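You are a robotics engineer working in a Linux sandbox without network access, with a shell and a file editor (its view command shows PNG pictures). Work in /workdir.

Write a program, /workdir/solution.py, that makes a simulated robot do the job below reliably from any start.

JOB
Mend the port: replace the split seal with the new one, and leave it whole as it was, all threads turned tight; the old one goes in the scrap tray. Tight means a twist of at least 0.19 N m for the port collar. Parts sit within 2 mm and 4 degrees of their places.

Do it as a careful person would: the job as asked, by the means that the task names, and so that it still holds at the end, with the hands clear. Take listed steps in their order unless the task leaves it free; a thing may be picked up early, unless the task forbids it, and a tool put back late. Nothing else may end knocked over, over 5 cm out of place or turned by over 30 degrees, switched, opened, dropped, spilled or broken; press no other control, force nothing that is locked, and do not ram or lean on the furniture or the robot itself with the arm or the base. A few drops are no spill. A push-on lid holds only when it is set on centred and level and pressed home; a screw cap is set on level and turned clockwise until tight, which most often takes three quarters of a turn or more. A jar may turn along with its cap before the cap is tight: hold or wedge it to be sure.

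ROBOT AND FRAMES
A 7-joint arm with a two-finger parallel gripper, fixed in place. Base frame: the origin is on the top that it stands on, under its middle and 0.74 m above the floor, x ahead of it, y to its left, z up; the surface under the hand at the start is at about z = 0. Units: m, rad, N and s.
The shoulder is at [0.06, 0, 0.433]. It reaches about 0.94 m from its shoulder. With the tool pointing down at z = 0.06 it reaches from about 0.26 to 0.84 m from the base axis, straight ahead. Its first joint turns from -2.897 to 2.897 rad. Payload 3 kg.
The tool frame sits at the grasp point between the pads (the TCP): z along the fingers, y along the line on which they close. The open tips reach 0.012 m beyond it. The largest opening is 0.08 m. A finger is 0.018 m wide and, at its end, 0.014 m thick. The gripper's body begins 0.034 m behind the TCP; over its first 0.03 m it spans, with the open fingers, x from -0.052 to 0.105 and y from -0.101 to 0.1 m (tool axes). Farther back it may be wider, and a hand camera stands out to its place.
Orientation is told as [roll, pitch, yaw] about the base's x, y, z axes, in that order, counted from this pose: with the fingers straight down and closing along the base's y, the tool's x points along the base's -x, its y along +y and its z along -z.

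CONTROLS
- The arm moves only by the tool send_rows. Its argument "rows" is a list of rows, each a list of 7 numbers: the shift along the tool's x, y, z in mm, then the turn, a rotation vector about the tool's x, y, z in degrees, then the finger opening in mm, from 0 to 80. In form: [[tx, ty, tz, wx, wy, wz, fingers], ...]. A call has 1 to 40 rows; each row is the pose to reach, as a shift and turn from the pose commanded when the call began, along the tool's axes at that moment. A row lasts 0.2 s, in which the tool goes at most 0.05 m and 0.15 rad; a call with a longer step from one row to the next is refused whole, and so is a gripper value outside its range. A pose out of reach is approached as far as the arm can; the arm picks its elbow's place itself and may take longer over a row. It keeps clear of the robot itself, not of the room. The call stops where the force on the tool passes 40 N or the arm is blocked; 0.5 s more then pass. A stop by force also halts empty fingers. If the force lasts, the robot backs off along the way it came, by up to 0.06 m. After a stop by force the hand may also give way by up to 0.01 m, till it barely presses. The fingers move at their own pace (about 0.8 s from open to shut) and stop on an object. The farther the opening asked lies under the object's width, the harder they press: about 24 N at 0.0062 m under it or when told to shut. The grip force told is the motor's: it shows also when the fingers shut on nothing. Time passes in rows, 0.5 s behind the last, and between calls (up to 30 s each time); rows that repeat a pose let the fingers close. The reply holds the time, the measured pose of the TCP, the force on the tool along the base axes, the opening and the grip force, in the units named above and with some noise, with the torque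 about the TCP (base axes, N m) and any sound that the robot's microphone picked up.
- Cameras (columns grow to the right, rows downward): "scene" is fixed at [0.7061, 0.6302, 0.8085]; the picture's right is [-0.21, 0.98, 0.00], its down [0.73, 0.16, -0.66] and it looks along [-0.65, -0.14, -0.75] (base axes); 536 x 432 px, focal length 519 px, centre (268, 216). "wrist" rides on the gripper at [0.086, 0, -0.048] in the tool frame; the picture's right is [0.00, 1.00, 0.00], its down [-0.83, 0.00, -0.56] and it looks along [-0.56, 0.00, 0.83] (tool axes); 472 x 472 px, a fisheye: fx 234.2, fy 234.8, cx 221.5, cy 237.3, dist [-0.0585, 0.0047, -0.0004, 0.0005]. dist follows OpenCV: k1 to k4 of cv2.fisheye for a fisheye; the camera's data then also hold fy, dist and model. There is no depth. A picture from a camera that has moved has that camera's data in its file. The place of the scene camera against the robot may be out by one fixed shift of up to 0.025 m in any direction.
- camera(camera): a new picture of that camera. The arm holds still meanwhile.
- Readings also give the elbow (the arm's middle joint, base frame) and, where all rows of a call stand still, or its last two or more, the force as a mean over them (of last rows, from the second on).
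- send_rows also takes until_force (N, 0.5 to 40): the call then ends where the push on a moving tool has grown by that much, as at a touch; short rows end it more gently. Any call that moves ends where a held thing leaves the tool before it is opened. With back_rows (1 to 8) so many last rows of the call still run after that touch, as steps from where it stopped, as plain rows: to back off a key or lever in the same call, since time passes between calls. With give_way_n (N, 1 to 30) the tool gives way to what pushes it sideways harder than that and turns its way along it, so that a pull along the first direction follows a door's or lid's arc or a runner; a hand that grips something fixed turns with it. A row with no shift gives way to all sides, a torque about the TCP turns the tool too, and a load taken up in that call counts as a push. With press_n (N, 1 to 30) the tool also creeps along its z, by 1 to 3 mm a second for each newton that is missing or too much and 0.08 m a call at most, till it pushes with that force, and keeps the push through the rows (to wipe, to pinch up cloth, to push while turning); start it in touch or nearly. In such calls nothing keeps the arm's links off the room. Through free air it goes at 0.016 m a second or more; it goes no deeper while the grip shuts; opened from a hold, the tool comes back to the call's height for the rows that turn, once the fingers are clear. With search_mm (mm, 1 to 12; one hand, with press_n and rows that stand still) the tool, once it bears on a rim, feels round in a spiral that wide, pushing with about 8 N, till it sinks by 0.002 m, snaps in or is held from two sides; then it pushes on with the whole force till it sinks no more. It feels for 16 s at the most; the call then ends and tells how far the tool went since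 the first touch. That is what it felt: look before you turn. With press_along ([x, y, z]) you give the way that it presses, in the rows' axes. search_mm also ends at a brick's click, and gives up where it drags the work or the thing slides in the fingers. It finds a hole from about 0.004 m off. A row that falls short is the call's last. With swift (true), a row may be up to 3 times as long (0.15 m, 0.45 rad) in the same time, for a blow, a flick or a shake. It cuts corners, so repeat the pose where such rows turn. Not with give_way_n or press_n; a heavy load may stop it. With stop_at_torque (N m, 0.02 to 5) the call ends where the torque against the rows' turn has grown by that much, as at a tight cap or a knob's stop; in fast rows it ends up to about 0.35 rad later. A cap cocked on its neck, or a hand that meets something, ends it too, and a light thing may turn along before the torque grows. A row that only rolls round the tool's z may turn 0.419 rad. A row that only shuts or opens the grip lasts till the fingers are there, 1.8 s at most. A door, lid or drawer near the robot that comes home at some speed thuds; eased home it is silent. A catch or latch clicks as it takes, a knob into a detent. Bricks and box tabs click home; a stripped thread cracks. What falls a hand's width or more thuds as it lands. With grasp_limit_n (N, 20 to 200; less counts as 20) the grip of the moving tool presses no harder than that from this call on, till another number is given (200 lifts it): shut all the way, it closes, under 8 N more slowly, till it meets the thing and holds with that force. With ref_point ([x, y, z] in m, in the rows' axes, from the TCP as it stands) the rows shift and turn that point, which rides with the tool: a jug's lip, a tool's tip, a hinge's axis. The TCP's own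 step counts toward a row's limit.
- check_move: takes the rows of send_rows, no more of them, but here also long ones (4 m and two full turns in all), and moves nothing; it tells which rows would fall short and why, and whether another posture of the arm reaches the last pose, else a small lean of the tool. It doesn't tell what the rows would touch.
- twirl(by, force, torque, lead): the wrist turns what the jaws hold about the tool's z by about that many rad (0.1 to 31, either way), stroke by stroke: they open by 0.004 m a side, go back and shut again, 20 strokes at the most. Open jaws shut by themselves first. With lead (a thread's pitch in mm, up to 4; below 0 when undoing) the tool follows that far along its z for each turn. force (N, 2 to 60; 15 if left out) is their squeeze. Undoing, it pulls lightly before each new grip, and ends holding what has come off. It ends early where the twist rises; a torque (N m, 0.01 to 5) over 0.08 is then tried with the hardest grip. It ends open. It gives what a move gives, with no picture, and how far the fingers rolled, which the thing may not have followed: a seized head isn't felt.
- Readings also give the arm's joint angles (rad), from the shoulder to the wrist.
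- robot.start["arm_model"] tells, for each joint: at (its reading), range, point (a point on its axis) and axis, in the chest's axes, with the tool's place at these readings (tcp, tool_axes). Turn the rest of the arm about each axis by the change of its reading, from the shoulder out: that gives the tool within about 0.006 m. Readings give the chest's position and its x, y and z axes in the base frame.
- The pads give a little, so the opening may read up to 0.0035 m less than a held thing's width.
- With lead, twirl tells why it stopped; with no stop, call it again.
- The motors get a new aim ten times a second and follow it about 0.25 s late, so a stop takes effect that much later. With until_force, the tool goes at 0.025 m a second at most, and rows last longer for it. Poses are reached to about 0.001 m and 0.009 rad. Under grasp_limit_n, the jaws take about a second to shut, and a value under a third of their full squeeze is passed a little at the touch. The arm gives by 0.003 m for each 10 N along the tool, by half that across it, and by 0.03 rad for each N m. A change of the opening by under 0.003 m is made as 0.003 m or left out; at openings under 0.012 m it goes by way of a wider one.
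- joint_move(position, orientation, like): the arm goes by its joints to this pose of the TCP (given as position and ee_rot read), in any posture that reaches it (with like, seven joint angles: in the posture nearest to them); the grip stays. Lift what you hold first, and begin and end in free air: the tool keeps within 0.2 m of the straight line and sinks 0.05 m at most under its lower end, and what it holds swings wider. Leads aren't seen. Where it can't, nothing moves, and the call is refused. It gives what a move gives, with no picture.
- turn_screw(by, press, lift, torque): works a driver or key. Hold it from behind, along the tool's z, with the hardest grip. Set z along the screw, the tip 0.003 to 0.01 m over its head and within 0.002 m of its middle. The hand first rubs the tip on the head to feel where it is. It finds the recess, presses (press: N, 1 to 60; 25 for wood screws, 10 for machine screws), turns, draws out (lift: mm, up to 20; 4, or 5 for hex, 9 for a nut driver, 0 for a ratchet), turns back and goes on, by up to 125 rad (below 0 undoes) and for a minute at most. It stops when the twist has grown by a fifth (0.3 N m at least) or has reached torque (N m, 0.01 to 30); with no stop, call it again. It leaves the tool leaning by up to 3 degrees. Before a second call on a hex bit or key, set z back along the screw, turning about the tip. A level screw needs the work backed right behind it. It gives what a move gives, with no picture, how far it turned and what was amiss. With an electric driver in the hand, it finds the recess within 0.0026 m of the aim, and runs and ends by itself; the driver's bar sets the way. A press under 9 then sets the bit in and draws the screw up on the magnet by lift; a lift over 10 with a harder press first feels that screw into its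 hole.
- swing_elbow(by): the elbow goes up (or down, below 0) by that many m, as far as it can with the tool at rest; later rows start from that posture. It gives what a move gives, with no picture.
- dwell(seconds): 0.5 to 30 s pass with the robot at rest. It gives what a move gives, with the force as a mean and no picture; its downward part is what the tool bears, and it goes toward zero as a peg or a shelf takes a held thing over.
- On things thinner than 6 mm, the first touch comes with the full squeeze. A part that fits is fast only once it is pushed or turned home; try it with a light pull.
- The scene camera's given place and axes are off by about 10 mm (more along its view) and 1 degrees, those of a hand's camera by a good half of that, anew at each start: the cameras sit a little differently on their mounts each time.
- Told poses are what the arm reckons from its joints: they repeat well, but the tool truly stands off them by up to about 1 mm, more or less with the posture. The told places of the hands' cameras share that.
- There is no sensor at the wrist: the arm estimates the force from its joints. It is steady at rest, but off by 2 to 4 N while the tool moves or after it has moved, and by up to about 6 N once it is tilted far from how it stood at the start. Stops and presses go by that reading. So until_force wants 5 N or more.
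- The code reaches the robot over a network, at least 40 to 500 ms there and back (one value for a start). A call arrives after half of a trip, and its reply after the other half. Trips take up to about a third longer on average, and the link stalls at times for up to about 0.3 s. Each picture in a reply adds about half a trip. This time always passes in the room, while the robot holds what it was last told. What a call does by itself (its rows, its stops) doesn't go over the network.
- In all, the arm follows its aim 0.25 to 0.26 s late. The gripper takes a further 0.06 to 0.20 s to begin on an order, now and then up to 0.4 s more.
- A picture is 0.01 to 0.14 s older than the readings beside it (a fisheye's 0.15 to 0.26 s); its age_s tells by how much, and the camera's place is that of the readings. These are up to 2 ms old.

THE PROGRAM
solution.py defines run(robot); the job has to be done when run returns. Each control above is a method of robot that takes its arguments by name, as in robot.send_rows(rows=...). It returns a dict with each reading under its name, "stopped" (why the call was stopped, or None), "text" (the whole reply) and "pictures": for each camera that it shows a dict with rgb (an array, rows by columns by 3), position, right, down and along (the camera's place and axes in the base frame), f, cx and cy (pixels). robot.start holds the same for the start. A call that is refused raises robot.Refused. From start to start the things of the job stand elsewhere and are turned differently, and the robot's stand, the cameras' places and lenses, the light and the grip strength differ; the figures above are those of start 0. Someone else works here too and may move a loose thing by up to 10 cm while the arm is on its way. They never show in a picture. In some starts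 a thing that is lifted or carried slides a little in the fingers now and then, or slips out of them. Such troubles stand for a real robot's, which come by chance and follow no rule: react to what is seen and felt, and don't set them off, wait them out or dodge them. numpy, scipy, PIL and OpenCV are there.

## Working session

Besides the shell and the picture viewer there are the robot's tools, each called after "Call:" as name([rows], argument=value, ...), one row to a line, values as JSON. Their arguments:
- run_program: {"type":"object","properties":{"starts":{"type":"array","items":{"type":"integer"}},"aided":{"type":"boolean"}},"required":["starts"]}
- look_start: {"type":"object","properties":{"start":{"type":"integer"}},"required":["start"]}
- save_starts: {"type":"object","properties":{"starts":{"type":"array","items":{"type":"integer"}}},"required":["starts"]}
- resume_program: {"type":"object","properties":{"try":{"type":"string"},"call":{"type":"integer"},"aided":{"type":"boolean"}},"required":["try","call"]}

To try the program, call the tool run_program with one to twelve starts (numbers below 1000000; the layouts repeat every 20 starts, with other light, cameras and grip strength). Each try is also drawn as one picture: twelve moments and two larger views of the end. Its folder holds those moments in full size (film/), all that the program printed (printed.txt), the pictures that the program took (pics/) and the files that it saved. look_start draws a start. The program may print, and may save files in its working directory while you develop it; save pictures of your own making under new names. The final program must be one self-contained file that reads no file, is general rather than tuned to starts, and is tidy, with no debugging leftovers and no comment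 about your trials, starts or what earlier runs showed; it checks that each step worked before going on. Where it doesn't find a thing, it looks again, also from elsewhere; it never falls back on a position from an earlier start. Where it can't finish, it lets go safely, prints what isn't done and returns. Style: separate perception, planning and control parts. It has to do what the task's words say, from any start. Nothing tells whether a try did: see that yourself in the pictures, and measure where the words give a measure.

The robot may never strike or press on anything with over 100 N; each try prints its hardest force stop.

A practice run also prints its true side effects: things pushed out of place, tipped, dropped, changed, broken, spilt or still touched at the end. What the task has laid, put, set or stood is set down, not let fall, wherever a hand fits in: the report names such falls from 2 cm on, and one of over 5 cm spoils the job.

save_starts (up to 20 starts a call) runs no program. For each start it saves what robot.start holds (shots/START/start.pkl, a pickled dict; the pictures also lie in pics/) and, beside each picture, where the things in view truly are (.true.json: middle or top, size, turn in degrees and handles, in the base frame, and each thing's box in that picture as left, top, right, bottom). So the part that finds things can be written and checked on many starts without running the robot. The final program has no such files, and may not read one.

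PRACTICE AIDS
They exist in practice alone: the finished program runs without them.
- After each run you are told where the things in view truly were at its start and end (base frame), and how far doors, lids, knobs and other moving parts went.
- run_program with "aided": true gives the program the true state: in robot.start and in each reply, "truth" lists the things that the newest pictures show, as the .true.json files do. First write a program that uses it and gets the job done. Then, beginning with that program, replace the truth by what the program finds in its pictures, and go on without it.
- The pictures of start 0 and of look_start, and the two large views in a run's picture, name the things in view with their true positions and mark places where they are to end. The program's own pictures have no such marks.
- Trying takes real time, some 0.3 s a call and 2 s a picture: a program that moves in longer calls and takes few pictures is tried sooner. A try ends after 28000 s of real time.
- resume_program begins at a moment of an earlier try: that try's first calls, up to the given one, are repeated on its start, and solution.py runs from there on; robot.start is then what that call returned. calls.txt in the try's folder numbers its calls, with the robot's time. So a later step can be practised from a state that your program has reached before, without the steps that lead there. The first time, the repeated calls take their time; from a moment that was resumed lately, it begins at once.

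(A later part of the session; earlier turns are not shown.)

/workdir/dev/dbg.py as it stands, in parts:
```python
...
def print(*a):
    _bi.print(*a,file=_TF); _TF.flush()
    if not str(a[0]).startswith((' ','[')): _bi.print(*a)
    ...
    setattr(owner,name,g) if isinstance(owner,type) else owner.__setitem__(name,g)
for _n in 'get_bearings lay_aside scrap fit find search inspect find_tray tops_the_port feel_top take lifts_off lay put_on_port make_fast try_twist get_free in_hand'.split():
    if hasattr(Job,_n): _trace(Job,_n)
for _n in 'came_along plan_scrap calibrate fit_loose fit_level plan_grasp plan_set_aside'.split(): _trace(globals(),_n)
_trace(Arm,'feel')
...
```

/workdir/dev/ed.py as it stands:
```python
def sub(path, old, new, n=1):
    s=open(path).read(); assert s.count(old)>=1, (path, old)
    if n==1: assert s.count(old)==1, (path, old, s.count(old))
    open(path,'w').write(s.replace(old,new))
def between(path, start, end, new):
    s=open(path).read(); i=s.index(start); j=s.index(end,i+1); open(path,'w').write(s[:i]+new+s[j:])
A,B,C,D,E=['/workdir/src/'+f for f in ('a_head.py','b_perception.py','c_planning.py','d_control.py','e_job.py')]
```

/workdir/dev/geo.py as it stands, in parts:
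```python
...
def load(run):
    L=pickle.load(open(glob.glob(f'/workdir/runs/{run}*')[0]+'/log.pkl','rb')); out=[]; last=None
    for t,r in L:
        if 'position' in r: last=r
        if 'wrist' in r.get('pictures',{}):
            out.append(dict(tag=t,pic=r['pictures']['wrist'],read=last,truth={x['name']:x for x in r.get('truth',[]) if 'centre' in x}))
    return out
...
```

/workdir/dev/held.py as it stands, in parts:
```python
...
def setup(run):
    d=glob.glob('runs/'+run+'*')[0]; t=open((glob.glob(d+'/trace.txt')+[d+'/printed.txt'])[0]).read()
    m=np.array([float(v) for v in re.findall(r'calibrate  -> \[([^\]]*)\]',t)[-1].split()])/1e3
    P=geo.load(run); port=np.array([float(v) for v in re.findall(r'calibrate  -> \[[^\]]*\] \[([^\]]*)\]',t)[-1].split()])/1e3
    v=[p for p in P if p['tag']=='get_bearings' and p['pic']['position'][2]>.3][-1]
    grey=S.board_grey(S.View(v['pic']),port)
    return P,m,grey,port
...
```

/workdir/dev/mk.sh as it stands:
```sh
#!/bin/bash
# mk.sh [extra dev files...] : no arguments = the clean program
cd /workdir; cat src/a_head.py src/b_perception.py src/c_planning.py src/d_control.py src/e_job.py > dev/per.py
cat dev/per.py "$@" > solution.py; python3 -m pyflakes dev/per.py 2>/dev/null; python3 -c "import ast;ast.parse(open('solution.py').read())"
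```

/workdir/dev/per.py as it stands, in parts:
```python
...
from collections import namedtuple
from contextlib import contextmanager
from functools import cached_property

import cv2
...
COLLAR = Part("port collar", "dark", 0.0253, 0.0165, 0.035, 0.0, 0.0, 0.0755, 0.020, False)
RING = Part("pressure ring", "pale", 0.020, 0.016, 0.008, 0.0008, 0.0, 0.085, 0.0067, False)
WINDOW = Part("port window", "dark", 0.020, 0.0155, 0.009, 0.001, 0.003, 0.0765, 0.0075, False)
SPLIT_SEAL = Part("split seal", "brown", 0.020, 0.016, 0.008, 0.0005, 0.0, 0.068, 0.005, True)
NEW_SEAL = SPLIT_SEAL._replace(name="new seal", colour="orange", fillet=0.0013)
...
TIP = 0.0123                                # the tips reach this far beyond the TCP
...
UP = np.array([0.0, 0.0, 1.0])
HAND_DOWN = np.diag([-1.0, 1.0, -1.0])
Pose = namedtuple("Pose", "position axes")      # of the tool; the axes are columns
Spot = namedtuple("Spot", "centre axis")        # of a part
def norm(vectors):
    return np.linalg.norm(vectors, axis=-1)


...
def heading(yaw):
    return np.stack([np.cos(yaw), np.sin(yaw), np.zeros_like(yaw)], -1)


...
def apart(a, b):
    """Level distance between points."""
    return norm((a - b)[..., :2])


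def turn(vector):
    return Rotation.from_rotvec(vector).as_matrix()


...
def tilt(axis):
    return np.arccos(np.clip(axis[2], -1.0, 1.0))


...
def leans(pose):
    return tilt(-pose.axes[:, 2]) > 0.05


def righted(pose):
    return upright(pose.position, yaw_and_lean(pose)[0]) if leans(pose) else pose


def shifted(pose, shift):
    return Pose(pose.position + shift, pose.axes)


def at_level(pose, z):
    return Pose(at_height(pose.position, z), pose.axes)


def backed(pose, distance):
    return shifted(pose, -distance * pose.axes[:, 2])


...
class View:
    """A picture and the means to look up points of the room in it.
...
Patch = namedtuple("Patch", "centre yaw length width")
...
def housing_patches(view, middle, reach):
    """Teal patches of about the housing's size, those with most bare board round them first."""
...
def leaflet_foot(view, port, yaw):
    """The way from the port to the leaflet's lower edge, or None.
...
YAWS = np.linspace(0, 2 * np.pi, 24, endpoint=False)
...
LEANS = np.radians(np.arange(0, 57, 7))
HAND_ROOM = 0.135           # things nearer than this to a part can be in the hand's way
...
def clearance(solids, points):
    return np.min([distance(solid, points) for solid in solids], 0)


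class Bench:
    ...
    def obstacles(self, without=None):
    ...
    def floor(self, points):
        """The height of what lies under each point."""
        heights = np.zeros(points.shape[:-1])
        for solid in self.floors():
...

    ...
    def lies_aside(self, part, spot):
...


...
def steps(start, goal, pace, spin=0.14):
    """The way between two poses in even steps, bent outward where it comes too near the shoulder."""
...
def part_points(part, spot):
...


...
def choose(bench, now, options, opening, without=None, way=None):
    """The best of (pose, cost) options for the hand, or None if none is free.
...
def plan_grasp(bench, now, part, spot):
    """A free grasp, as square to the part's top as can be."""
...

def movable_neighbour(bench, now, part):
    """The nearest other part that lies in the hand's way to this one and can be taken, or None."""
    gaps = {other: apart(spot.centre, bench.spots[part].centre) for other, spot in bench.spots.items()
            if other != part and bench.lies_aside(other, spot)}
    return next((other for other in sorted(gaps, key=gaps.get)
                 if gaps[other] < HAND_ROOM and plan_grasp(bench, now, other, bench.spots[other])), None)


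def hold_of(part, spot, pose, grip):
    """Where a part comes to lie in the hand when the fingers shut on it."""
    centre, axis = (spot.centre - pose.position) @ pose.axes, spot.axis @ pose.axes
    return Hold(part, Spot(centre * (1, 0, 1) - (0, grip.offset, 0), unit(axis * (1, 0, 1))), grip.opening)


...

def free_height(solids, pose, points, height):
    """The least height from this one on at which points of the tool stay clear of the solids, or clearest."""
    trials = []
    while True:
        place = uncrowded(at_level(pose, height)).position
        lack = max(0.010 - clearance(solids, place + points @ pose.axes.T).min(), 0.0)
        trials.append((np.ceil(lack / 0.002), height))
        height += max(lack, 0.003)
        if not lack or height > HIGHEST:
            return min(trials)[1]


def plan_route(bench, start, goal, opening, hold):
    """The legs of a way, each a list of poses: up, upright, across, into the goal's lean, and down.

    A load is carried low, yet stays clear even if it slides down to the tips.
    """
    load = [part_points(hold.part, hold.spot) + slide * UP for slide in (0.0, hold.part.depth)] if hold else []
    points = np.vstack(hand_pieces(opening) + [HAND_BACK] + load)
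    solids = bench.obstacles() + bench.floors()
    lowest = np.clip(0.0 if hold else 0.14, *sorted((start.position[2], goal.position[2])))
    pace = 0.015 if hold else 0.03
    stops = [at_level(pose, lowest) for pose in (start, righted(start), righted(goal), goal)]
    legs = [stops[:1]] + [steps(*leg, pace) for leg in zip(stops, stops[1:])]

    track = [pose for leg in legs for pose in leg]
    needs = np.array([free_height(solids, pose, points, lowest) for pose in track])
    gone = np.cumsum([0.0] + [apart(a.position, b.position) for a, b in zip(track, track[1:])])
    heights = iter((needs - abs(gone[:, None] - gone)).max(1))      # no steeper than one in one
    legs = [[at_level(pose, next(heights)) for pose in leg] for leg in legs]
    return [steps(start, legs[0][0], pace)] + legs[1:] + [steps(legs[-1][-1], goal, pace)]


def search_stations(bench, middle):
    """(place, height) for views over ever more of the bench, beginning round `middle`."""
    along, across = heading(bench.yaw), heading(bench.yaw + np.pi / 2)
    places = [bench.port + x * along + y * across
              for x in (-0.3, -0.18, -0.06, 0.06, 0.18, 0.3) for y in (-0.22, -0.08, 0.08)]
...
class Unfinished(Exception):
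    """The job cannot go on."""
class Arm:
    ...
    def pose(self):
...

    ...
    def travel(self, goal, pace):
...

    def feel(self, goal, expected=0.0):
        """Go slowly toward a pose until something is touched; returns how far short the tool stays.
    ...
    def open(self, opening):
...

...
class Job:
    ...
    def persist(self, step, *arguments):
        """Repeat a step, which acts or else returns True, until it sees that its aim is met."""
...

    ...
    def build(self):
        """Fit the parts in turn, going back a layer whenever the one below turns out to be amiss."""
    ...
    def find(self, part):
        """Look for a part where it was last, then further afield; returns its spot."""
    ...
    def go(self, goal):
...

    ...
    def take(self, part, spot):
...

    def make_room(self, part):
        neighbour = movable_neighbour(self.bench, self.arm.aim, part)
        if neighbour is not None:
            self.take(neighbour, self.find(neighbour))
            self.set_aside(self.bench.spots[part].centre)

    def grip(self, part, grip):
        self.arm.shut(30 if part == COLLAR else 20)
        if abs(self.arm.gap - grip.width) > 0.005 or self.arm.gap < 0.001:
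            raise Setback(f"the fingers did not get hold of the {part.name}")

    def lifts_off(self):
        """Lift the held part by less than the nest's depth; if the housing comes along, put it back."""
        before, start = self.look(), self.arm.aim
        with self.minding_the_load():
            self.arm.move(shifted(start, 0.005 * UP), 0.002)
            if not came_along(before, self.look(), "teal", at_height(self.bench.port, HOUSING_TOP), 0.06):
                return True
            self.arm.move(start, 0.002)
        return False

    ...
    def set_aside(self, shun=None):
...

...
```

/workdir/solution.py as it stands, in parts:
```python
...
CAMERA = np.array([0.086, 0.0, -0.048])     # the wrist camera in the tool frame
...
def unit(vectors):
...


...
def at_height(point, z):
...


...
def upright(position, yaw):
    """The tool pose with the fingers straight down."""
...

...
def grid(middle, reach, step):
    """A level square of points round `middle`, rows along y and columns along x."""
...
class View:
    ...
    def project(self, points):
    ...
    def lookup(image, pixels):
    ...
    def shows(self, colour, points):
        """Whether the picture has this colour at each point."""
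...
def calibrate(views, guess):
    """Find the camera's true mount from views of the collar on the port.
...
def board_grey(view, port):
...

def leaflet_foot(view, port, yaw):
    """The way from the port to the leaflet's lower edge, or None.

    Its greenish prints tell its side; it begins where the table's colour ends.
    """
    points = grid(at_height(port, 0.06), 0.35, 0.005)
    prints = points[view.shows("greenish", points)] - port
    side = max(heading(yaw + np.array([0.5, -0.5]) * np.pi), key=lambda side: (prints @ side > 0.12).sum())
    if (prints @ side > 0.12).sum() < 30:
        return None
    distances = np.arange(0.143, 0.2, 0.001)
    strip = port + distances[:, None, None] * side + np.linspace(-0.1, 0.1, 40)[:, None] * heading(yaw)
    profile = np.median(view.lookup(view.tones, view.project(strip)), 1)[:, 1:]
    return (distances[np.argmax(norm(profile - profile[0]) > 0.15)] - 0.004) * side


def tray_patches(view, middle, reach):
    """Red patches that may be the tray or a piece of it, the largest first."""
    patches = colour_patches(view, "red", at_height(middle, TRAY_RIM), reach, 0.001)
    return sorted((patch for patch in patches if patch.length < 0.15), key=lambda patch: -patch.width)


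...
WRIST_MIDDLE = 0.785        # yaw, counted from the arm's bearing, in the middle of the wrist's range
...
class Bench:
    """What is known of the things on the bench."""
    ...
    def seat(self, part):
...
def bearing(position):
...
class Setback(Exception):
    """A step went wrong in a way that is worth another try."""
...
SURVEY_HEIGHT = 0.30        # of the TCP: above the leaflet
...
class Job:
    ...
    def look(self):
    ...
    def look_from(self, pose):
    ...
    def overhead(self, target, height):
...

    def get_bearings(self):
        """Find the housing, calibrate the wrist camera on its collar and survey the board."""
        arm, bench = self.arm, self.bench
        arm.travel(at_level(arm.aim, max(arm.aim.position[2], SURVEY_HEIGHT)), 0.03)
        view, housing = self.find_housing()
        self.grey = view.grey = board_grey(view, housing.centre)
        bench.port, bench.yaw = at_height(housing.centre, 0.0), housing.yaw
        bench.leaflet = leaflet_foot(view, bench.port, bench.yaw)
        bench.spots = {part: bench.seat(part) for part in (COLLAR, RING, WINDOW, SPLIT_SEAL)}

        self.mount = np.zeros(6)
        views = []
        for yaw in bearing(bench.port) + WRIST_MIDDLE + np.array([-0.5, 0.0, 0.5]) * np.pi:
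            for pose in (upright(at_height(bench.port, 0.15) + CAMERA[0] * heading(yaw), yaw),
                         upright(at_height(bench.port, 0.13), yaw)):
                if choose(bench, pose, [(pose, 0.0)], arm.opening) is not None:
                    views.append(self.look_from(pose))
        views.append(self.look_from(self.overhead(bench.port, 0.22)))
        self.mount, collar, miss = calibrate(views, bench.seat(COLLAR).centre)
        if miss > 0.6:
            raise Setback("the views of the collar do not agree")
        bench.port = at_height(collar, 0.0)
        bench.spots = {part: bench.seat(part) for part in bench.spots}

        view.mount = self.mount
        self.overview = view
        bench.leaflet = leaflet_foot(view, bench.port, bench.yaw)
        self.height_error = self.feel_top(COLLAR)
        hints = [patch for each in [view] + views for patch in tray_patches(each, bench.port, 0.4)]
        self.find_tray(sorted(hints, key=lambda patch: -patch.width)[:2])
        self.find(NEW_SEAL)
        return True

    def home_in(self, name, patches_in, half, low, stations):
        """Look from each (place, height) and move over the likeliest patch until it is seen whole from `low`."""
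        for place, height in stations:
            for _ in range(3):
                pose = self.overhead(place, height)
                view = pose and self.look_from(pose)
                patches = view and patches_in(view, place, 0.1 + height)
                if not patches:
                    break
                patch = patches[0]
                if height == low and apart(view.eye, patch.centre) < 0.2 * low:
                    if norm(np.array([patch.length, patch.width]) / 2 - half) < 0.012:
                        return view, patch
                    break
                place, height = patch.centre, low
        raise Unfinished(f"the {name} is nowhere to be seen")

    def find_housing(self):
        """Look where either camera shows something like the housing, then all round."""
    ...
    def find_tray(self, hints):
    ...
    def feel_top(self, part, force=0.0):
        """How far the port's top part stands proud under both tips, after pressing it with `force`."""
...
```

View /workdir/dev/v.png

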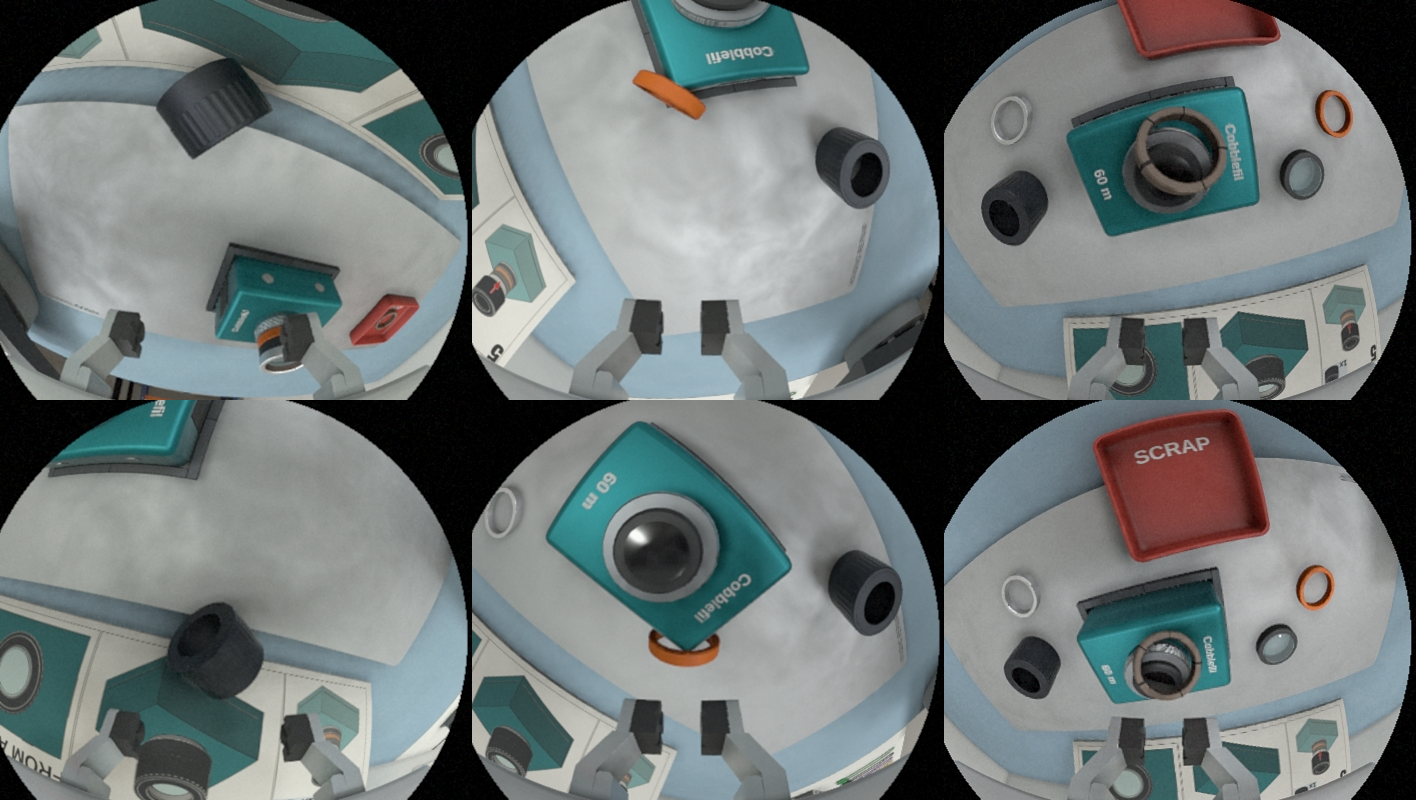

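```bash
cd /workdir && PYTHONPATH=dev python3 - <<'E'
from ed import *
between(C,'def movable_neighbour(','def hold_of(','''def blocking_neighbour(bench, now, part):
    """Another loose part that can be taken, and without which this one could be; or None."""
    for other, spot in bench.spots.items():
        if other != part and bench.lies_aside(other, spot) and apart(spot.centre, bench.spots[part].centre) < HAND_ROOM:
            cleared = copy(bench)
            cleared.spots = {each: place for each, place in bench.spots.items() if each != other}
            if plan_grasp(cleared, now, part, bench.spots[part]) and plan_grasp(bench, now, other, spot):
                return other
    return None


def plan_nudge(bench, now, part):
    """The first and last pose of a push with shut fingers that brings a part more into the open, or None."""
    spot, others = bench.spots[part], bench.obstacles(part)
    points = part_points(part, spot)

    def openness(way):
        return clearance(others, spot.centre + np.outer((0.015, 0.03, 0.06), way)).sum()
    for way in sorted(heading(YAWS), key=openness, reverse=True)[:16]:
        behind = (spot.centre - points) @ way
        tip = spot.centre - (behind.max() + 0.017) * way
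        tip[2] = max(points[behind > behind.max() - 0.003, 2].mean() - 0.003, bench.floor(tip) + 0.002)
        options = [(backed(Pose(tip + 0.009 * np.sin(lean) * UP, spin @ turn((0.0, lean, 0.0)) @ HAND_DOWN), TIP), lean)
                   for lean in LEANS[::2] for spin in turn(np.outer(YAWS, UP))]
        first = choose(bench, now, options, 0.0, way=0.03)
        last = first and choose(bench, first, [(shifted(first, 0.035 * way), 0.0)], 0.0, part)
        if last:
            return first, last
    return None


''')
sub(A,'from contextlib import contextmanager\n','from contextlib import contextmanager\nfrom copy import copy\n')
between(E,'    def make_room(','    def grip(','''    def make_room(self, part):
        """Move a neighbour away from a part that cannot be taken, or else push the part into the open."""
        arm, bench = self.arm, self.bench
        neighbour = blocking_neighbour(bench, arm.aim, part)
        if neighbour is not None:
            self.take(neighbour, self.find(neighbour))
            self.set_aside(bench.spots[part].centre)
            return
        push = plan_nudge(bench, arm.aim, part)
        if push is None:
            raise Unfinished(f"the {part.name} lies where the hand cannot get at it")
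        first, last = push
        bench.snags.append(first)
        arm.open(0.0)
        self.go(backed(first, 0.03))
        if not arm.feel(first):
            arm.feel(last)
        arm.travel(backed(arm.aim, 0.03), 0.005)

''')
sub(C,'''    lowest = np.clip(0.0 if hold else 0.14, *sorted((start.position[2], goal.position[2])))
    pace = 0.015 if hold else 0.03
    stops = [at_level(pose, lowest) for pose in (start, righted(start), righted(goal), goal)]
    legs = [stops[:1]] + [steps(*leg, pace) for leg in zip(stops, stops[1:])]

    track = [pose for leg in legs for pose in leg]
    needs = np.array([free_height(solids, pose, points, lowest) for pose in track])
    gone = np.cumsum([0.0] + [apart(a.position, b.position) for a, b in zip(track, track[1:])])
    heights = iter((needs - abs(gone[:, None] - gone)).max(1))      # no steeper than one in one
    legs = [[at_level(pose, next(heights)) for pose in leg] for leg in legs]
    return [steps(start, legs[0][0], pace)] + legs[1:] + [steps(legs[-1][-1], goal, pace)]
''','''    lowest = np.clip(0.0 if hold else 0.14, *sorted((start.position[2], goal.position[2])))
    pace = 0.015 if hold else 0.03

    def free_leg(first, last):
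        track = [first] + steps(first, last, pace)
        needs = np.array([free_height(solids, pose, points) for pose in track])
        gone = np.cumsum([0.0] + [apart(a.position, b.position) for a, b in zip(track, track[1:])])
        heights = (needs - abs(gone[:, None] - gone)).max(1)        # no steeper than one in one
        return [at_level(pose, height) for pose, height in zip(track, heights)]
    moves = [(start, righted(start))] * leans(start) + [(at_level(righted(start), lowest), at_level(righted(goal), lowest))]
    moves += [(righted(goal), goal)] * leans(goal)
    legs, now = [], start
    for leg in [free_leg(*move) for move in moves] + [[goal]]:
        legs += [steps(now, leg[0], pace), leg]
        now = leg[-1]
    return legs
''')
sub(A,'    return tilt(-pose.axes[:, 2]) > 0.05','    return bool(tilt(-pose.axes[:, 2]) > 0.05)')
sub(C,'''def free_height(solids, pose, points, height):
    """The least height from this one on at which points of the tool stay clear of the solids, or clearest."""
    trials = []
''','''def free_height(solids, pose, points):
    """The least height from the pose's own on at which points of the tool stay clear of the solids, or clearest."""
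    height, trials = pose.position[2], []
''')
E
dev/mk.sh; cat dev/held.py | head -30; python3 dev/routes.py | cut -c1-200 | head -5; sed -n 60,80p dev/mc.py
```

```text
# held.py RUN... : in-hand checks against the truth
import sys; sys.path.insert(0,'dev')
import numpy as np, per as S, geo, ov, pickle, glob, re
from scipy.spatial.transform import Rotation as Rot
np.set_printoptions(precision=1,suppress=True,linewidth=200)
def tool(r): return S.Pose(np.array(r['position']),Rot.from_euler('xyz',r['ee_rot']).as_matrix()@S.HAND_DOWN)
def setup(run):
    d=glob.glob('runs/'+run+'*')[0]; t=open((glob.glob(d+'/trace.txt')+[d+'/printed.txt'])[0]).read()
    m=np.array([float(v) for v in re.findall(r'calibrate  -> \[([^\]]*)\]',t)[-1].split()])/1e3
    P=geo.load(run); port=np.array([float(v) for v in re.findall(r'calibrate  -> \[[^\]]*\] \[([^\]]*)\]',t)[-1].split()])/1e3
    v=[p for p in P if p['tag']=='get_bearings' and p['pic']['position'][2]>.3][-1]
    grey=S.board_grey(S.View(v['pic']),port)
    return P,m,grey,port
PARTS={'port collar':S.COLLAR,'silver pressure ring':S.RING,'port window':S.WINDOW,'new seal':S.NEW_SEAL,'split seal':S.SPLIT_SEAL}
if __name__=='__main__':
  ims=[]
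  for run in sys.argv[1:]:
    P,m,grey,port=setup(run)
    for i,p in enumerate(P):
        if not p['tag'].endswith('put_on_port'): continue
        T=tool(p['read']); name=re.search(r'fit:([^/]*)',p['tag']).group(1); name={'pressure ring':'silver pressure ring'}.get(name,name); part=PARTS[name]
        v=S.View(p['pic'],m,grey,T,p['read']['finger_gap']); t=p['truth'].get(name)
        e=S.carried(T,S.Spot(np.array([0,-S.grips(part)[0].offset,S.TIP-part.depth+part.height/2]),-S.UP))
        f=S.refine([v],part,e)
        print(run,i,name,'exp',(e.centre-T.position)@T.axes*1e3,'fit',(f.spot.centre-T.position)@T.axes*1e3,f.spot.axis@T.axes*57.3,'e%.2f c%.2f'%(f.edge,f.colour),'T',t and ((np.array(t['centre'])-T.position)@T.axes*1e3,t.get('tilt')))
        ims+=[ov.overlay(S,v,part,e,label='exp'),ov.overlay(S,v,part,f.spot,label='fit')]
  ov.sheet(ims,4)
1 off port collar n15 cl10 step20 reach1 t0.09 0/120 0/133 0/146 0/146 14/146 28/146 42/149 56/135 70/121 84/108 98/94 111/80 125/67 125/67 125/67
1 empty n22 cl18 step24 reach1 t0.03 125/67 125/92 125/116 125/140 125/140 122/140 119/140 117/140 114/140 111/140 109/140 106/140 103/140 101/140 98/140 96/140 93/140 91/140 88/140 86/140 86/145 86/1
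1 off pressure ring n14 cl14 step20 reach1 t0.09 0/110 0/114 0/114 13/114 27/114 41/114 54/100 68/86 82/82 96/68 111/54 125/40 125/40 125/40
1 empty n15 cl19 step31 reach1 t0.02 125/40 125/65 125/90 125/115 125/140 125/140 95/140 65/140 38/140 22/140 35/140 60/140 86/140 86/145 86/145
1 off port window n12 cl15 step20 reach1 t0.07 0/101 0/106 0/106 14/107 28/107 43/109 57/94 71/87 86/73 100/59 100/44 100/44
        t0=time.process_time(); g=S.plan_grasp(b,now,part,sp); dt=time.process_time()-t0
        res.append((i,name,x,y,sp.centre[2],np.degrees(S.tilt(sp.axis)),S.apart(sp.centre,S.SHOULDER),g and np.degrees(S.norm(S.yaw_and_lean(g.pose)[1])),dt))
    return res
if __name__=='__main__':
    n=int(sys.argv[1]); R=sum(Pool(2).map(one,[(i,n) for i in (0,1,2,5,7,9,10,13,14,18)]),[])
    pickle.dump(R,open('/tmp/mc_res.pkl','wb'))
    def kind(r):
        i,name,x,y,z,t,rad,l,dt=r
        return ('leaflet' if y>.115 else 'base' if rad<.26 else 'top' if z>.05 else 'byhousing' if abs(x)<.1 and abs(y)<.085 else 'other')+(' tilted' if t>7 else ' flat')
    for name in PARTS:
        tot=Counter(kind(r) for r in R if r[1]==name); bad=Counter(kind(r) for r in R if r[1]==name and r[7] is None)
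        print(name,sum(bad.values()),'/',sum(tot.values()),{k:f'{bad[k]}/{v}' for k,v in sorted(tot.items())})
    print('time mean %.2f max %.2f'%(np.mean([r[8] for r in R]),max(r[8] for r in R)),'leans',Counter(int(r[7]//10)*10 for r in R if r[7] is not None))
```

```bash
cd /workdir && cat > dev/resume.py <<'E'
# resume.py RUN:call:step[:PART] ... > dev/res_h.py : harness that restores the job's knowledge at those moments
import sys; sys.path.insert(0,'dev')
import numpy as np, pickle, glob, per as S, held
ST=[]
for a in sys.argv[1:]:
    run,call,step,*part=a.split(':'); call=int(call)
    P,m,grey,port=held.setup(run); L=pickle.load(open(glob.glob('runs/'+run+'*')[0]+'/log.pkl','rb')); T={}
    for tag,r in L[:call+1]:
        for t in r.get('truth',[]):
            if 'centre' in t: T[t['name']]=t
    v=[p for p in P if p['tag']=='get_bearings' and p['pic']['position'][2]>.3][-1]
    yaw=np.radians(T['teal dive housing']['yaw']); port[2]=0
    leaf=S.leaflet_foot(S.View(v['pic'],m,grey),port,yaw); tr=T['scrap tray']
    pos=next(r['position'] for t,r in L[call::-1] if 'position' in r)
    ST.append(dict(pos=list(pos),mount=m.tolist(),grey=grey.tolist(),port=port.tolist(),yaw=float(yaw),leaf=leaf.tolist(),tray=(list(tr['centre'][:2])+[.03],float(np.radians(tr['yaw']))),
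      spots={held.PARTS[n].name:list(t['centre']) for n,t in T.items() if n in held.PARTS},step=step,part=part))
print('_ST=',ST)
print('''
bare_board=lambda v,pl,r: np.ones(len(pl),bool)
def _resumed(self):
    s=min(_ST,key=lambda s:norm(np.array(s['pos'])-self.arm.pose.position)); b=self.bench; A=np.array
    self.mount,self.grey,b.port,b.yaw,b.leaflet=A(s['mount']),A(s['grey']),A(s['port']),s['yaw'],A(s['leaf'])
    b.tray=Patch(A(s['tray'][0]),s['tray'][1],.09,.09)
    b.spots={p:Spot(A(s['spots'][p.name]),UP) for p in (COLLAR,RING,WINDOW,SPLIT_SEAL,NEW_SEAL) if p.name in s['spots']}
    if s['step']=='build': self.build()
    else: self.persist(getattr(self,s['step']),*[globals()[p] for p in s['part']])
    self.to_do=[]
Job.run=_resumed
''')
E
sed -n '170,174p' runs/036_start60/calls.txt | cut -c1-150; grep -n "find new seal\|get_free" runs/036_start56/trace.txt | sed -E 's/ +/ /g' | cut -c1-100 | sed -n 1,12p; grep -n "find split seal\|get_free" runs/036_start59/trace.txt | sed -E 's/ +/ /g' | cut -c1-100 | head -6
python3 dev/resume.py 036_start49:691:lay_aside:COLLAR 036_start56:488:lay_aside:NEW_SEAL 036_start59:237:scrap 036_start60:172:lay_aside:COLLAR > dev/res_h.py; sed -i 's/ get_free in_hand/ get_free make_room/; s/plan_grasp plan_set_aside/plan_grasp plan_nudge plan_set_aside/' dev/dbg.py; dev/mk.sh dev/dbg.py dev/res_h.py
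```

```text
170 287.4 s send_rows
171 288.6 s send_rows
172 290.6 s send_rows
173 291.7 s send_rows
174 292.7 s send_rows
20: [c74 p13] find new seal -> [ 294.6 -361.1 12. ] t0.0 | T [ 295. -361. 12.] t0
35:[c126 p17] get_free -> True 
49:[c177 p21] get_free -> True 
129:[c341 p40] get_free -> True 
144:[c369 p44] get_free -> True 
159:[c395 p48] get_free -> True 
189: [c452 p60] find new seal -> [ 294.7 -361.3 12. ] t0.0 | T [ 295. -361. 12.] t0
199:[c475 p61] get_free -> True 
209: [c488 p64] find new seal -> [ 325.9 -473.3 37.2] t81.9 | T [ 326. -473. 37.] t82
225:[c511 p66] get_free -> True 
229: [c521 p68] find new seal -> [ 325.8 -473.2 37.4] t82.3 | T [ 326. -473. 37.] t82
234:[c522 p68] get_free -> True 
50:[c162 p21] get_free -> True 
82: [c210 p30] find split seal -> [418.6 241.2 68. ] t0.0 | T [420. 241. 68.] t0
93:[c229 p33] get_free -> True 
97: [c237 p35] find split seal -> [409.3 230. 67.4] t35.8 | T [410. 229. 67.] t36
114:[c265 p38] get_free -> True 
118: [c274 p40] find split seal -> [409.6 230.1 66.1] t36.6 | T [410. 229. 67.] t36Traceback (most recent call last):
  File "/workdir/dev/resume.py", line 15, in <module>
    ST.append(dict(pos=list(pos),mount=m.tolist(),grey=grey.tolist(),port=port.tolist(),yaw=float(yaw),leaf=leaf.tolist(),tray=(list(tr['centre'][:2])+[.03],float(np.radians(tr['yaw']))),
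                                                                                                            ^^^^^^^^^^^
AttributeError: 'NoneType' object has no attribute 'tolist'
```

Call:
resume_program(try="036_start60", call=172, aided=true)

```text
start 60: the program ran to its end; ended at 1728 s after 996 calls; force stops 0; side effects: none; picture: runs/037_start60/film.png
truly, at the start (base frame, m): new seal middle [0.069, 0.367, 0.012], turned -167.0 degrees; port window middle [0.163, 0.573, 0.076], turned 45.0 degrees; silver pressure ring middle [0.163, 0.573, 0.085], turned 45.0 degrees; port collar middle [0.163, 0.573, 0.076], turned 45.0 degrees; scrap tray top [0.214, 0.469, 0.012], turned 157.0 degrees; teal dive housing middle [0.163, 0.573, 0.039], turned 45.0 degrees; scrap tray middle [0.214, 0.469, 0.019], turned 157.0 degrees; housing repair board middle [0.159, 0.576, 0.008], turned 45.0 degrees
truly, at the end (base frame, m): new seal middle [0.069, 0.367, 0.012], turned -167.0 degrees; port window middle [0.163, 0.573, 0.077], turned 45.0 degrees; silver pressure ring middle [0.163, 0.573, 0.085], turned 25.0 degrees; port collar middle [0.249, 0.647, 0.026], turned -178.0 degrees; split seal middle [0.163, 0.573, 0.068], turned 45.0 degrees; scrap tray top [0.214, 0.469, 0.012], turned 157.0 degrees; teal dive housing middle [0.163, 0.573, 0.039], turned 45.0 degrees; housing repair board middle [0.159, 0.576, 0.008], turned 45.0 degrees; scrap tray middle [0.214, 0.469, 0.019], turned 157.0 degrees; housing port leaflet middle [0.002, 0.816, 0.133], turned 46.0 degrees
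Trying again: the arm was stopped on its way.
Trying again: a pose was out of reach.
Giving up: a step failed again and again.
Not done: take the port apart; put the split seal in the scrap tray; fit the new seal, the window and the pressure ring; screw the collar on tight.
setbacks 2
```

Call:
resume_program(try="036_start59", call=237, aided=true)

```text
start 59: the program ran to its end; ended at 1209 s after 667 calls; force stops 0; side effects: none; picture: runs/038_start59/film.png
truly, at the start (base frame, m): new seal middle [0.28, 0.229, 0.012], turned -4.0 degrees; port window middle [0.42, 0.24, 0.076], turned 0.0 degrees; silver pressure ring middle [0.42, 0.24, 0.085], turned 0.0 degrees; port collar middle [0.42, 0.24, 0.076], turned 0.0 degrees; scrap tray top [0.375, 0.132, 0.012], turned -178.0 degrees; scrap tray middle [0.375, 0.132, 0.019], turned -178.0 degrees; teal dive housing middle [0.42, 0.24, 0.039], turned 0.0 degrees; housing repair board middle [0.42, 0.245, 0.008], turned 0.0 degrees
truly, at the end (base frame, m): new seal middle [0.28, 0.229, 0.012], turned -4.0 degrees; port window middle [0.321, 0.277, 0.015], turned 15.0 degrees; silver pressure ring middle [0.524, 0.174, 0.012], turned 150.0 degrees; port collar middle [0.546, 0.24, 0.026], turned 125.0 degrees; split seal middle [0.41, 0.229, 0.067], turned -9.0 degrees; scrap tray top [0.375, 0.132, 0.012], turned -178.0 degrees; teal dive housing middle [0.419, 0.24, 0.039], turned 0.0 degrees; housing repair board middle [0.42, 0.245, 0.008], turned 0.0 degrees; scrap tray middle [0.375, 0.132, 0.019], turned -178.0 degrees; housing port leaflet middle [0.398, 0.511, 0.133], turned -4.0 degrees
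Trying again: the tips did not meet the port collar.
Trying again: the tips did not meet the port collar.
Trying again: the tips did not meet the port collar.
Trying again: the tips did not meet the port collar.
Trying again: the tips did not meet the port collar.
Trying again: the tips did not meet the port collar.
Trying again: the tips did not meet the port collar.
Trying again: the tips did not meet the port collar.
Trying again: the tips did not meet the port collar.
Trying again: the tips did not meet the port collar.
Trying again: the tips did not meet the port collar.
Trying again: the tips did not meet the port collar.
too many setbacks
setbacks 12
```

Call:
resume_program(try="036_start56", call=488, aided=true)

```text
start 56: the program ran to its end; ended at 1586 s after 641 calls; force stops 0; side effects: none; picture: runs/039_start56/film.png
truly, at the start (base frame, m): new seal middle [0.295, -0.361, 0.012], turned -108.0 degrees; port window middle [0.29, -0.52, 0.076], turned -90.0 degrees; silver pressure ring middle [0.29, -0.52, 0.085], turned -90.0 degrees; port collar middle [0.29, -0.52, 0.076], turned -90.0 degrees; scrap tray top [0.265, -0.72, 0.012], turned -90.0 degrees; teal dive housing middle [0.29, -0.52, 0.039], turned -90.0 degrees; housing repair board middle [0.295, -0.52, 0.008], turned -90.0 degrees; scrap tray middle [0.265, -0.72, 0.019], turned -90.0 degrees
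truly, at the end (base frame, m): new seal middle [0.326, -0.473, 0.037], turned -48.0 degrees; port window middle [0.214, -0.621, 0.015], turned -135.0 degrees; silver pressure ring middle [0.352, -0.633, 0.012], turned -89.0 degrees; port collar middle [0.215, -0.408, 0.026], turned -47.0 degrees; split seal middle [0.265, -0.72, 0.016], turned -11.0 degrees; scrap tray top [0.265, -0.72, 0.012], turned -90.0 degrees; teal dive housing middle [0.29, -0.52, 0.039], turned -90.0 degrees; housing repair board middle [0.295, -0.52, 0.008], turned -90.0 degrees; scrap tray middle [0.265, -0.72, 0.019], turned -90.0 degrees; housing port leaflet middle [0.574, -0.553, 0.133], turned -90.0 degrees
Trying again: the tips did not meet the port collar.
Trying again: the tips did not meet the port collar.
Trying again: the tips did not meet the port collar.
Trying again: the tips did not meet the port collar.
Trying again: the tips did not meet the port collar.
Trying again: the tips did not meet the port collar.
Trying again: the tips did not meet the port collar.
Trying again: the tips did not meet the port collar.
Trying again: the tips did not meet the port collar.
Trying again: the tips did not meet the port collar.
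Trying again: the tips did not meet the port collar.
Trying again: the tips did not meet the port collar.
too many setbacks
setbacks 12
```

Call:
resume_program(try="036_start49", call=691, aided=true)

```text
start 49: the program ran to its end; ended at 1267 s after 222 calls; force stops 1, the hardest at 40 N; side effects: none; picture: runs/040_start49/film.png
truly, at the start (base frame, m): new seal middle [0.015, -0.253, 0.01], turned -35.0 degrees; port window middle [0.14, -0.42, 0.076], turned -90.0 degrees; silver pressure ring middle [0.14, -0.42, 0.085], turned -90.0 degrees; port collar middle [0.14, -0.42, 0.076], turned -90.0 degrees; scrap tray top [0.115, -0.62, 0.012], turned -90.0 degrees; teal dive housing middle [0.14, -0.42, 0.039], turned -90.0 degrees; housing repair board middle [0.145, -0.42, 0.008], turned -90.0 degrees; scrap tray middle [0.115, -0.62, 0.019], turned -90.0 degrees
truly, at the end (base frame, m): port window middle [0.14, -0.421, 0.077], turned -75.0 degrees; silver pressure ring middle [0.14, -0.421, 0.085], turned 168.0 degrees; port collar middle [0.278, -0.329, 0.032], turned 136.0 degrees; split seal middle [0.116, -0.621, 0.016], turned -160.0 degrees; scrap tray top [0.115, -0.62, 0.012], turned -90.0 degrees; scrap tray middle [0.115, -0.62, 0.019], turned -90.0 degrees; teal dive housing middle [0.14, -0.421, 0.039], turned -90.0 degrees; housing repair board middle [0.145, -0.42, 0.008], turned -90.0 degrees
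Giving up: the new seal is nowhere to be seen.
Not done: take the port apart; put the split seal in the scrap tray; fit the new seal, the window and the pressure ring; screw the collar on tight.
setbacks 0
```

```bash
cd /workdir; cat > dev/t_leaf.py <<'E'
import sys; sys.path.insert(0,'dev')
import numpy as np, pickle, glob, per as S, held
for d in sorted(sum((glob.glob('runs/'+g) for g in sys.argv[1:]),[])):
    run=d[5:]
    try: P,m,grey,port=held.setup(run)
    except Exception as e: print(run,'no setup'); continue
    k=[i for i,p in enumerate(P) if p['tag']=='get_bearings' and p['pic']['position'][2]>.3]
    port[2]=0; out=[]
    for i in k:
        v=S.View(P[i]['pic'],m,grey); hp=S.housing_patches(v,port,.4)
        if not hp: out.append((i,'no housing')); continue
        f=S.leaflet_foot(v,port,hp[0].yaw); out.append((i,None if f is None else np.round(f[:2]*1e3).tolist()))
    if any(o[1] is None for o in out) or len(sys.argv)>2: print(run,out)
E
python3 dev/t_leaf.py 036_start49 036_start56 036_start59 036_start60; echo ---; python3 dev/t_leaf.py '03[56]_*'
```

```text
036_start49 [(1, [-0.0, -163.0]), (2, [153.0, 0.0])]
036_start56 [(1, [139.0, 0.0]), (2, None)]
036_start59 [(1, [4.0, 172.0]), (2, [0.0, 171.0])]
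036_start60 [(1, [-126.0, 135.0]), (2, [-132.0, 132.0])]
---
036_start55 [(1, [0.0, 177.0]), (2, None)]
036_start56 [(1, [139.0, 0.0]), (2, None)]
```

```bash
cd /workdir && python3 - <<'E'
import cv2,pickle,numpy as np
ims=[]
for s in (55,56,49):
    L=pickle.load(open(f'/workdir/runs/036_start{s}/log.pkl','rb')); P=[r['pictures'] for t,r in L if r.get('pictures')]
    W=[p['wrist'] for p in P if 'wrist' in p]
    print(s,[np.round(w['position']*1e3).tolist() for w in W[:4]])
    ims.append(np.vstack([cv2.resize(W[i]['rgb'][:,:,::-1],None,fx=.85,fy=.85) for i in (1,2)]))
cv2.imwrite('/workdir/dev/v.png',np.hstack(ims))
E
```

```text
55 [[396.0, -57.0, 365.0], [396.0, -57.0, 365.0], [514.0, 178.0, 348.0], [516.0, 193.0, 198.0]]
56 [[-31.0, -514.0, 373.0], [-31.0, -514.0, 373.0], [254.0, -526.0, 348.0], [300.0, -512.0, 197.0]]
49 [[-228.0, -428.0, 321.0], [-228.0, -427.0, 348.0], [114.0, -426.0, 347.0], [136.0, -420.0, 198.0]]
```

View /workdir/dev/v.png

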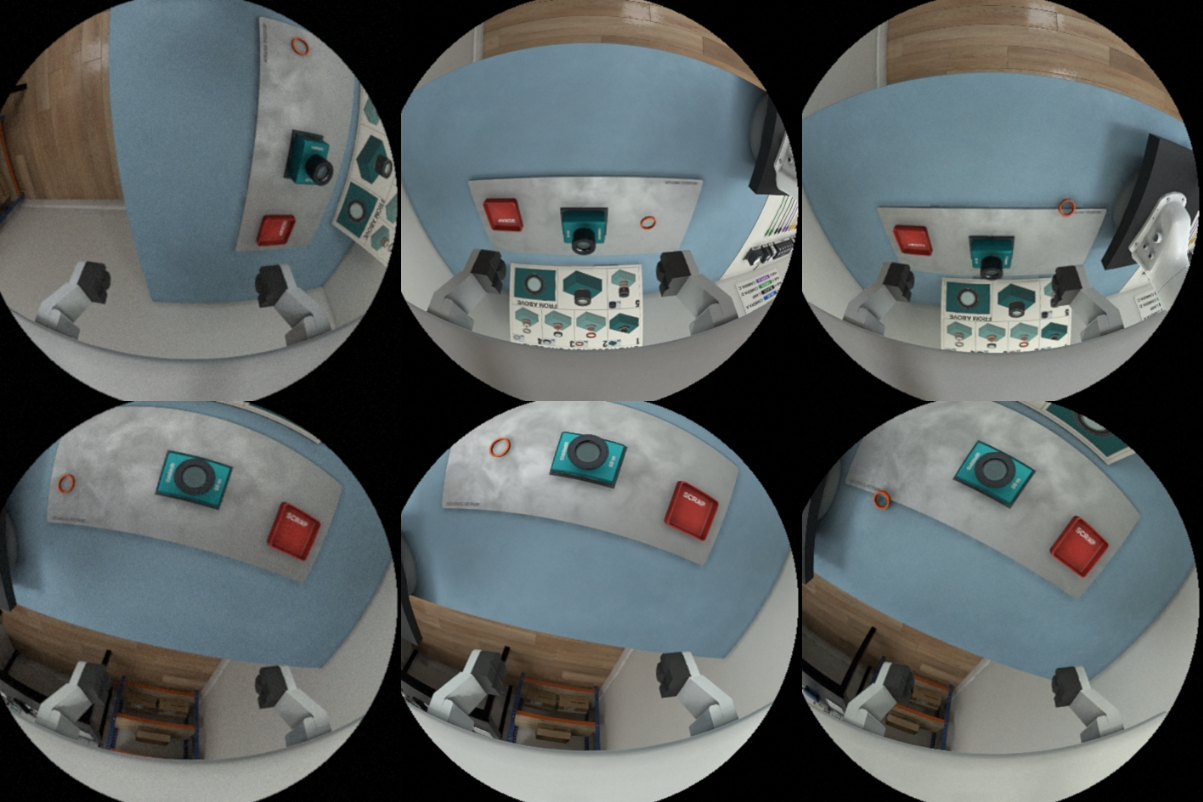

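```bash
cd /workdir && PYTHONPATH=dev python3 - <<'E'
from ed import *
between(B,'def leaflet_foot(','def tray_patches(','''def leaflet_prints(view, port, side):
    """How many points beyond the board on this side of the port show the leaflet's greenish prints."""
    points = grid(at_height(port, 0.06), 0.35, 0.005)
    return (view.shows("greenish", points) & ((points - port) @ side > 0.12)).sum()


def leaflet_foot(view, port, side):
    """The way from the port to the leaflet's lower edge, where the table's colour ends; None if it is not there."""
    if leaflet_prints(view, port, side) < 30:
        return None
    distances = np.arange(0.143, 0.2, 0.001)
    strip = port + distances[:, None, None] * side + np.linspace(-0.1, 0.1, 40)[:, None] * np.cross(UP, side)
    profile = np.median(view.lookup(view.tones, view.project(strip)), 1)[:, 1:]
    return (distances[np.argmax(norm(profile - profile[0]) > 0.15)] - 0.004) * side


''')
between(E,'    def get_bearings(','    def home_in(','''    def get_bearings(self):
        """Find the housing, survey the board, calibrate the wrist camera and find the tray and the new seal."""
        arm, bench = self.arm, self.bench
        arm.travel(at_level(arm.aim, max(arm.aim.position[2], SURVEY_HEIGHT)), 0.03)
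        view, housing = self.find_housing()
        self.grey = board_grey(view, housing.centre)
        bench.port, bench.yaw = at_height(housing.centre, 0.0), housing.yaw
        bench.spots = {part: bench.seat(part) for part in (COLLAR, RING, WINDOW, SPLIT_SEAL)}
        self.overview, side = self.survey()
        bench.leaflet = leaflet_foot(self.overview, bench.port, side)
        self.calibrate_on_collar()
        self.overview.mount = self.mount
        bench.leaflet = leaflet_foot(self.overview, bench.port, side)
        self.height_error = self.feel_top(COLLAR)
        self.find_tray(tray_patches(self.overview, bench.port, 0.4)[:2])
        self.find(NEW_SEAL)
        return True

    def survey(self):
        """Look from over the port to both long sides; returns the view and the direction toward the leaflet."""
        bench, looks = self.bench, []
        for yaw in bench.yaw + np.array([0.5, -0.5]) * np.pi:
            options = [(upright(at_height(bench.port, SURVEY_HEIGHT), yaw + off), 2 * abs(off))
                       for off in np.linspace(-0.8, 0.8, 9)]
            looks.append((self.look_from(choose(bench, self.arm.aim, options, self.arm.opening)), heading(yaw)))
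        return max(looks, key=lambda look: leaflet_prints(look[0], bench.port, look[1]))

    def calibrate_on_collar(self):
        """Find the wrist camera's mount and the port's exact place from views all round the collar."""
        bench, views = self.bench, []
        for yaw in bearing(bench.port) + WRIST_MIDDLE + np.array([-0.5, 0.0, 0.5]) * np.pi:
            for pose in (upright(at_height(bench.port, 0.15) + CAMERA[0] * heading(yaw), yaw),
                         upright(at_height(bench.port, 0.13), yaw)):
                if choose(bench, pose, [(pose, 0.0)], self.arm.opening) is not None:
                    views.append(self.look_from(pose))
        views.append(self.look_from(self.overhead(bench.port, 0.22)))
        mount, collar, miss = calibrate(views, bench.seat(COLLAR).centre)
        if miss > 0.6:
            raise Setback("the views of the collar do not agree")
        self.mount, bench.port = mount, at_height(collar, 0.0)
        bench.spots = {part: bench.seat(part) for part in bench.spots}

''')
# the resume harness takes the leaflet from the truth-side and the known feet
s=open('dev/resume.py').read()
s=s.replace("leaf=S.leaflet_foot(S.View(v['pic'],m,grey),port,yaw);","leaf=S.heading(yaw+np.pi/2)*{9:.153,16:.186,19:.171,0:.186}.get(int(run.split('start')[1])%20,.16);")
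open('dev/resume.py','w').write(s)
E
python3 dev/resume.py 036_start49:691:lay_aside:COLLAR 036_start56:488:lay_aside:NEW_SEAL 036_start59:237:scrap 036_start60:172:lay_aside:COLLAR > dev/res_h.py && dev/mk.sh dev/dbg.py dev/res_h.py && grep -c _resumed solution.py && python3 - <<'E'
import sys; sys.path.insert(0,'/workdir/dev')
import numpy as np, per as S, time
exec(open('/workdir/dev/res_h.py').read().split('\n')[0]); A=np.array
np.set_printoptions(precision=0,suppress=True)
for s,part,ax in zip(_ST,(S.COLLAR,S.NEW_SEAL,S.SPLIT_SEAL),((.85,.5,.14),(.6,.78,.14),(-.4,-.42,.81))):
    b=S.Bench(); b.port,b.yaw,b.leaflet=A(s['port']),s['yaw'],A(s['leaf']); b.tray=S.Patch(A(s['tray'][0]),s['tray'][1],.09,.09)
    b.spots={p:S.Spot(A(s['spots'][p.name]),S.unit(A(ax)) if p==part else S.UP) for p in (S.COLLAR,S.RING,S.WINDOW,S.SPLIT_SEAL,S.NEW_SEAL) if p.name in s['spots']}
    t=time.process_time(); r=S.plan_nudge(b,S.upright(s['pos'],S.bearing(s['pos'])+.78),part)
    print(part.name,b.spots[part].centre*1e3,r and (r[0].position*1e3,r[1].position*1e3,np.degrees(S.tilt(-r[0].axes[:,2]))),'%.1f s'%(time.process_time()-t))
E
```

```text
2
port collar [ 278. -329.   32.] (array([ 282., -376.,   45.]), array([ 273., -342.,   45.]), np.float64(41.999999999999986)) 3.4 s
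new seal [ 326. -473.   37.] (array([ 291., -473.,   66.]), array([ 326., -473.,   66.]), np.float64(0.0)) 0.2 s
split seal [410. 229.  67.] (array([419., 264.,  82.]), array([410., 230.,  82.]), np.float64(0.0)) 0.0 s
```

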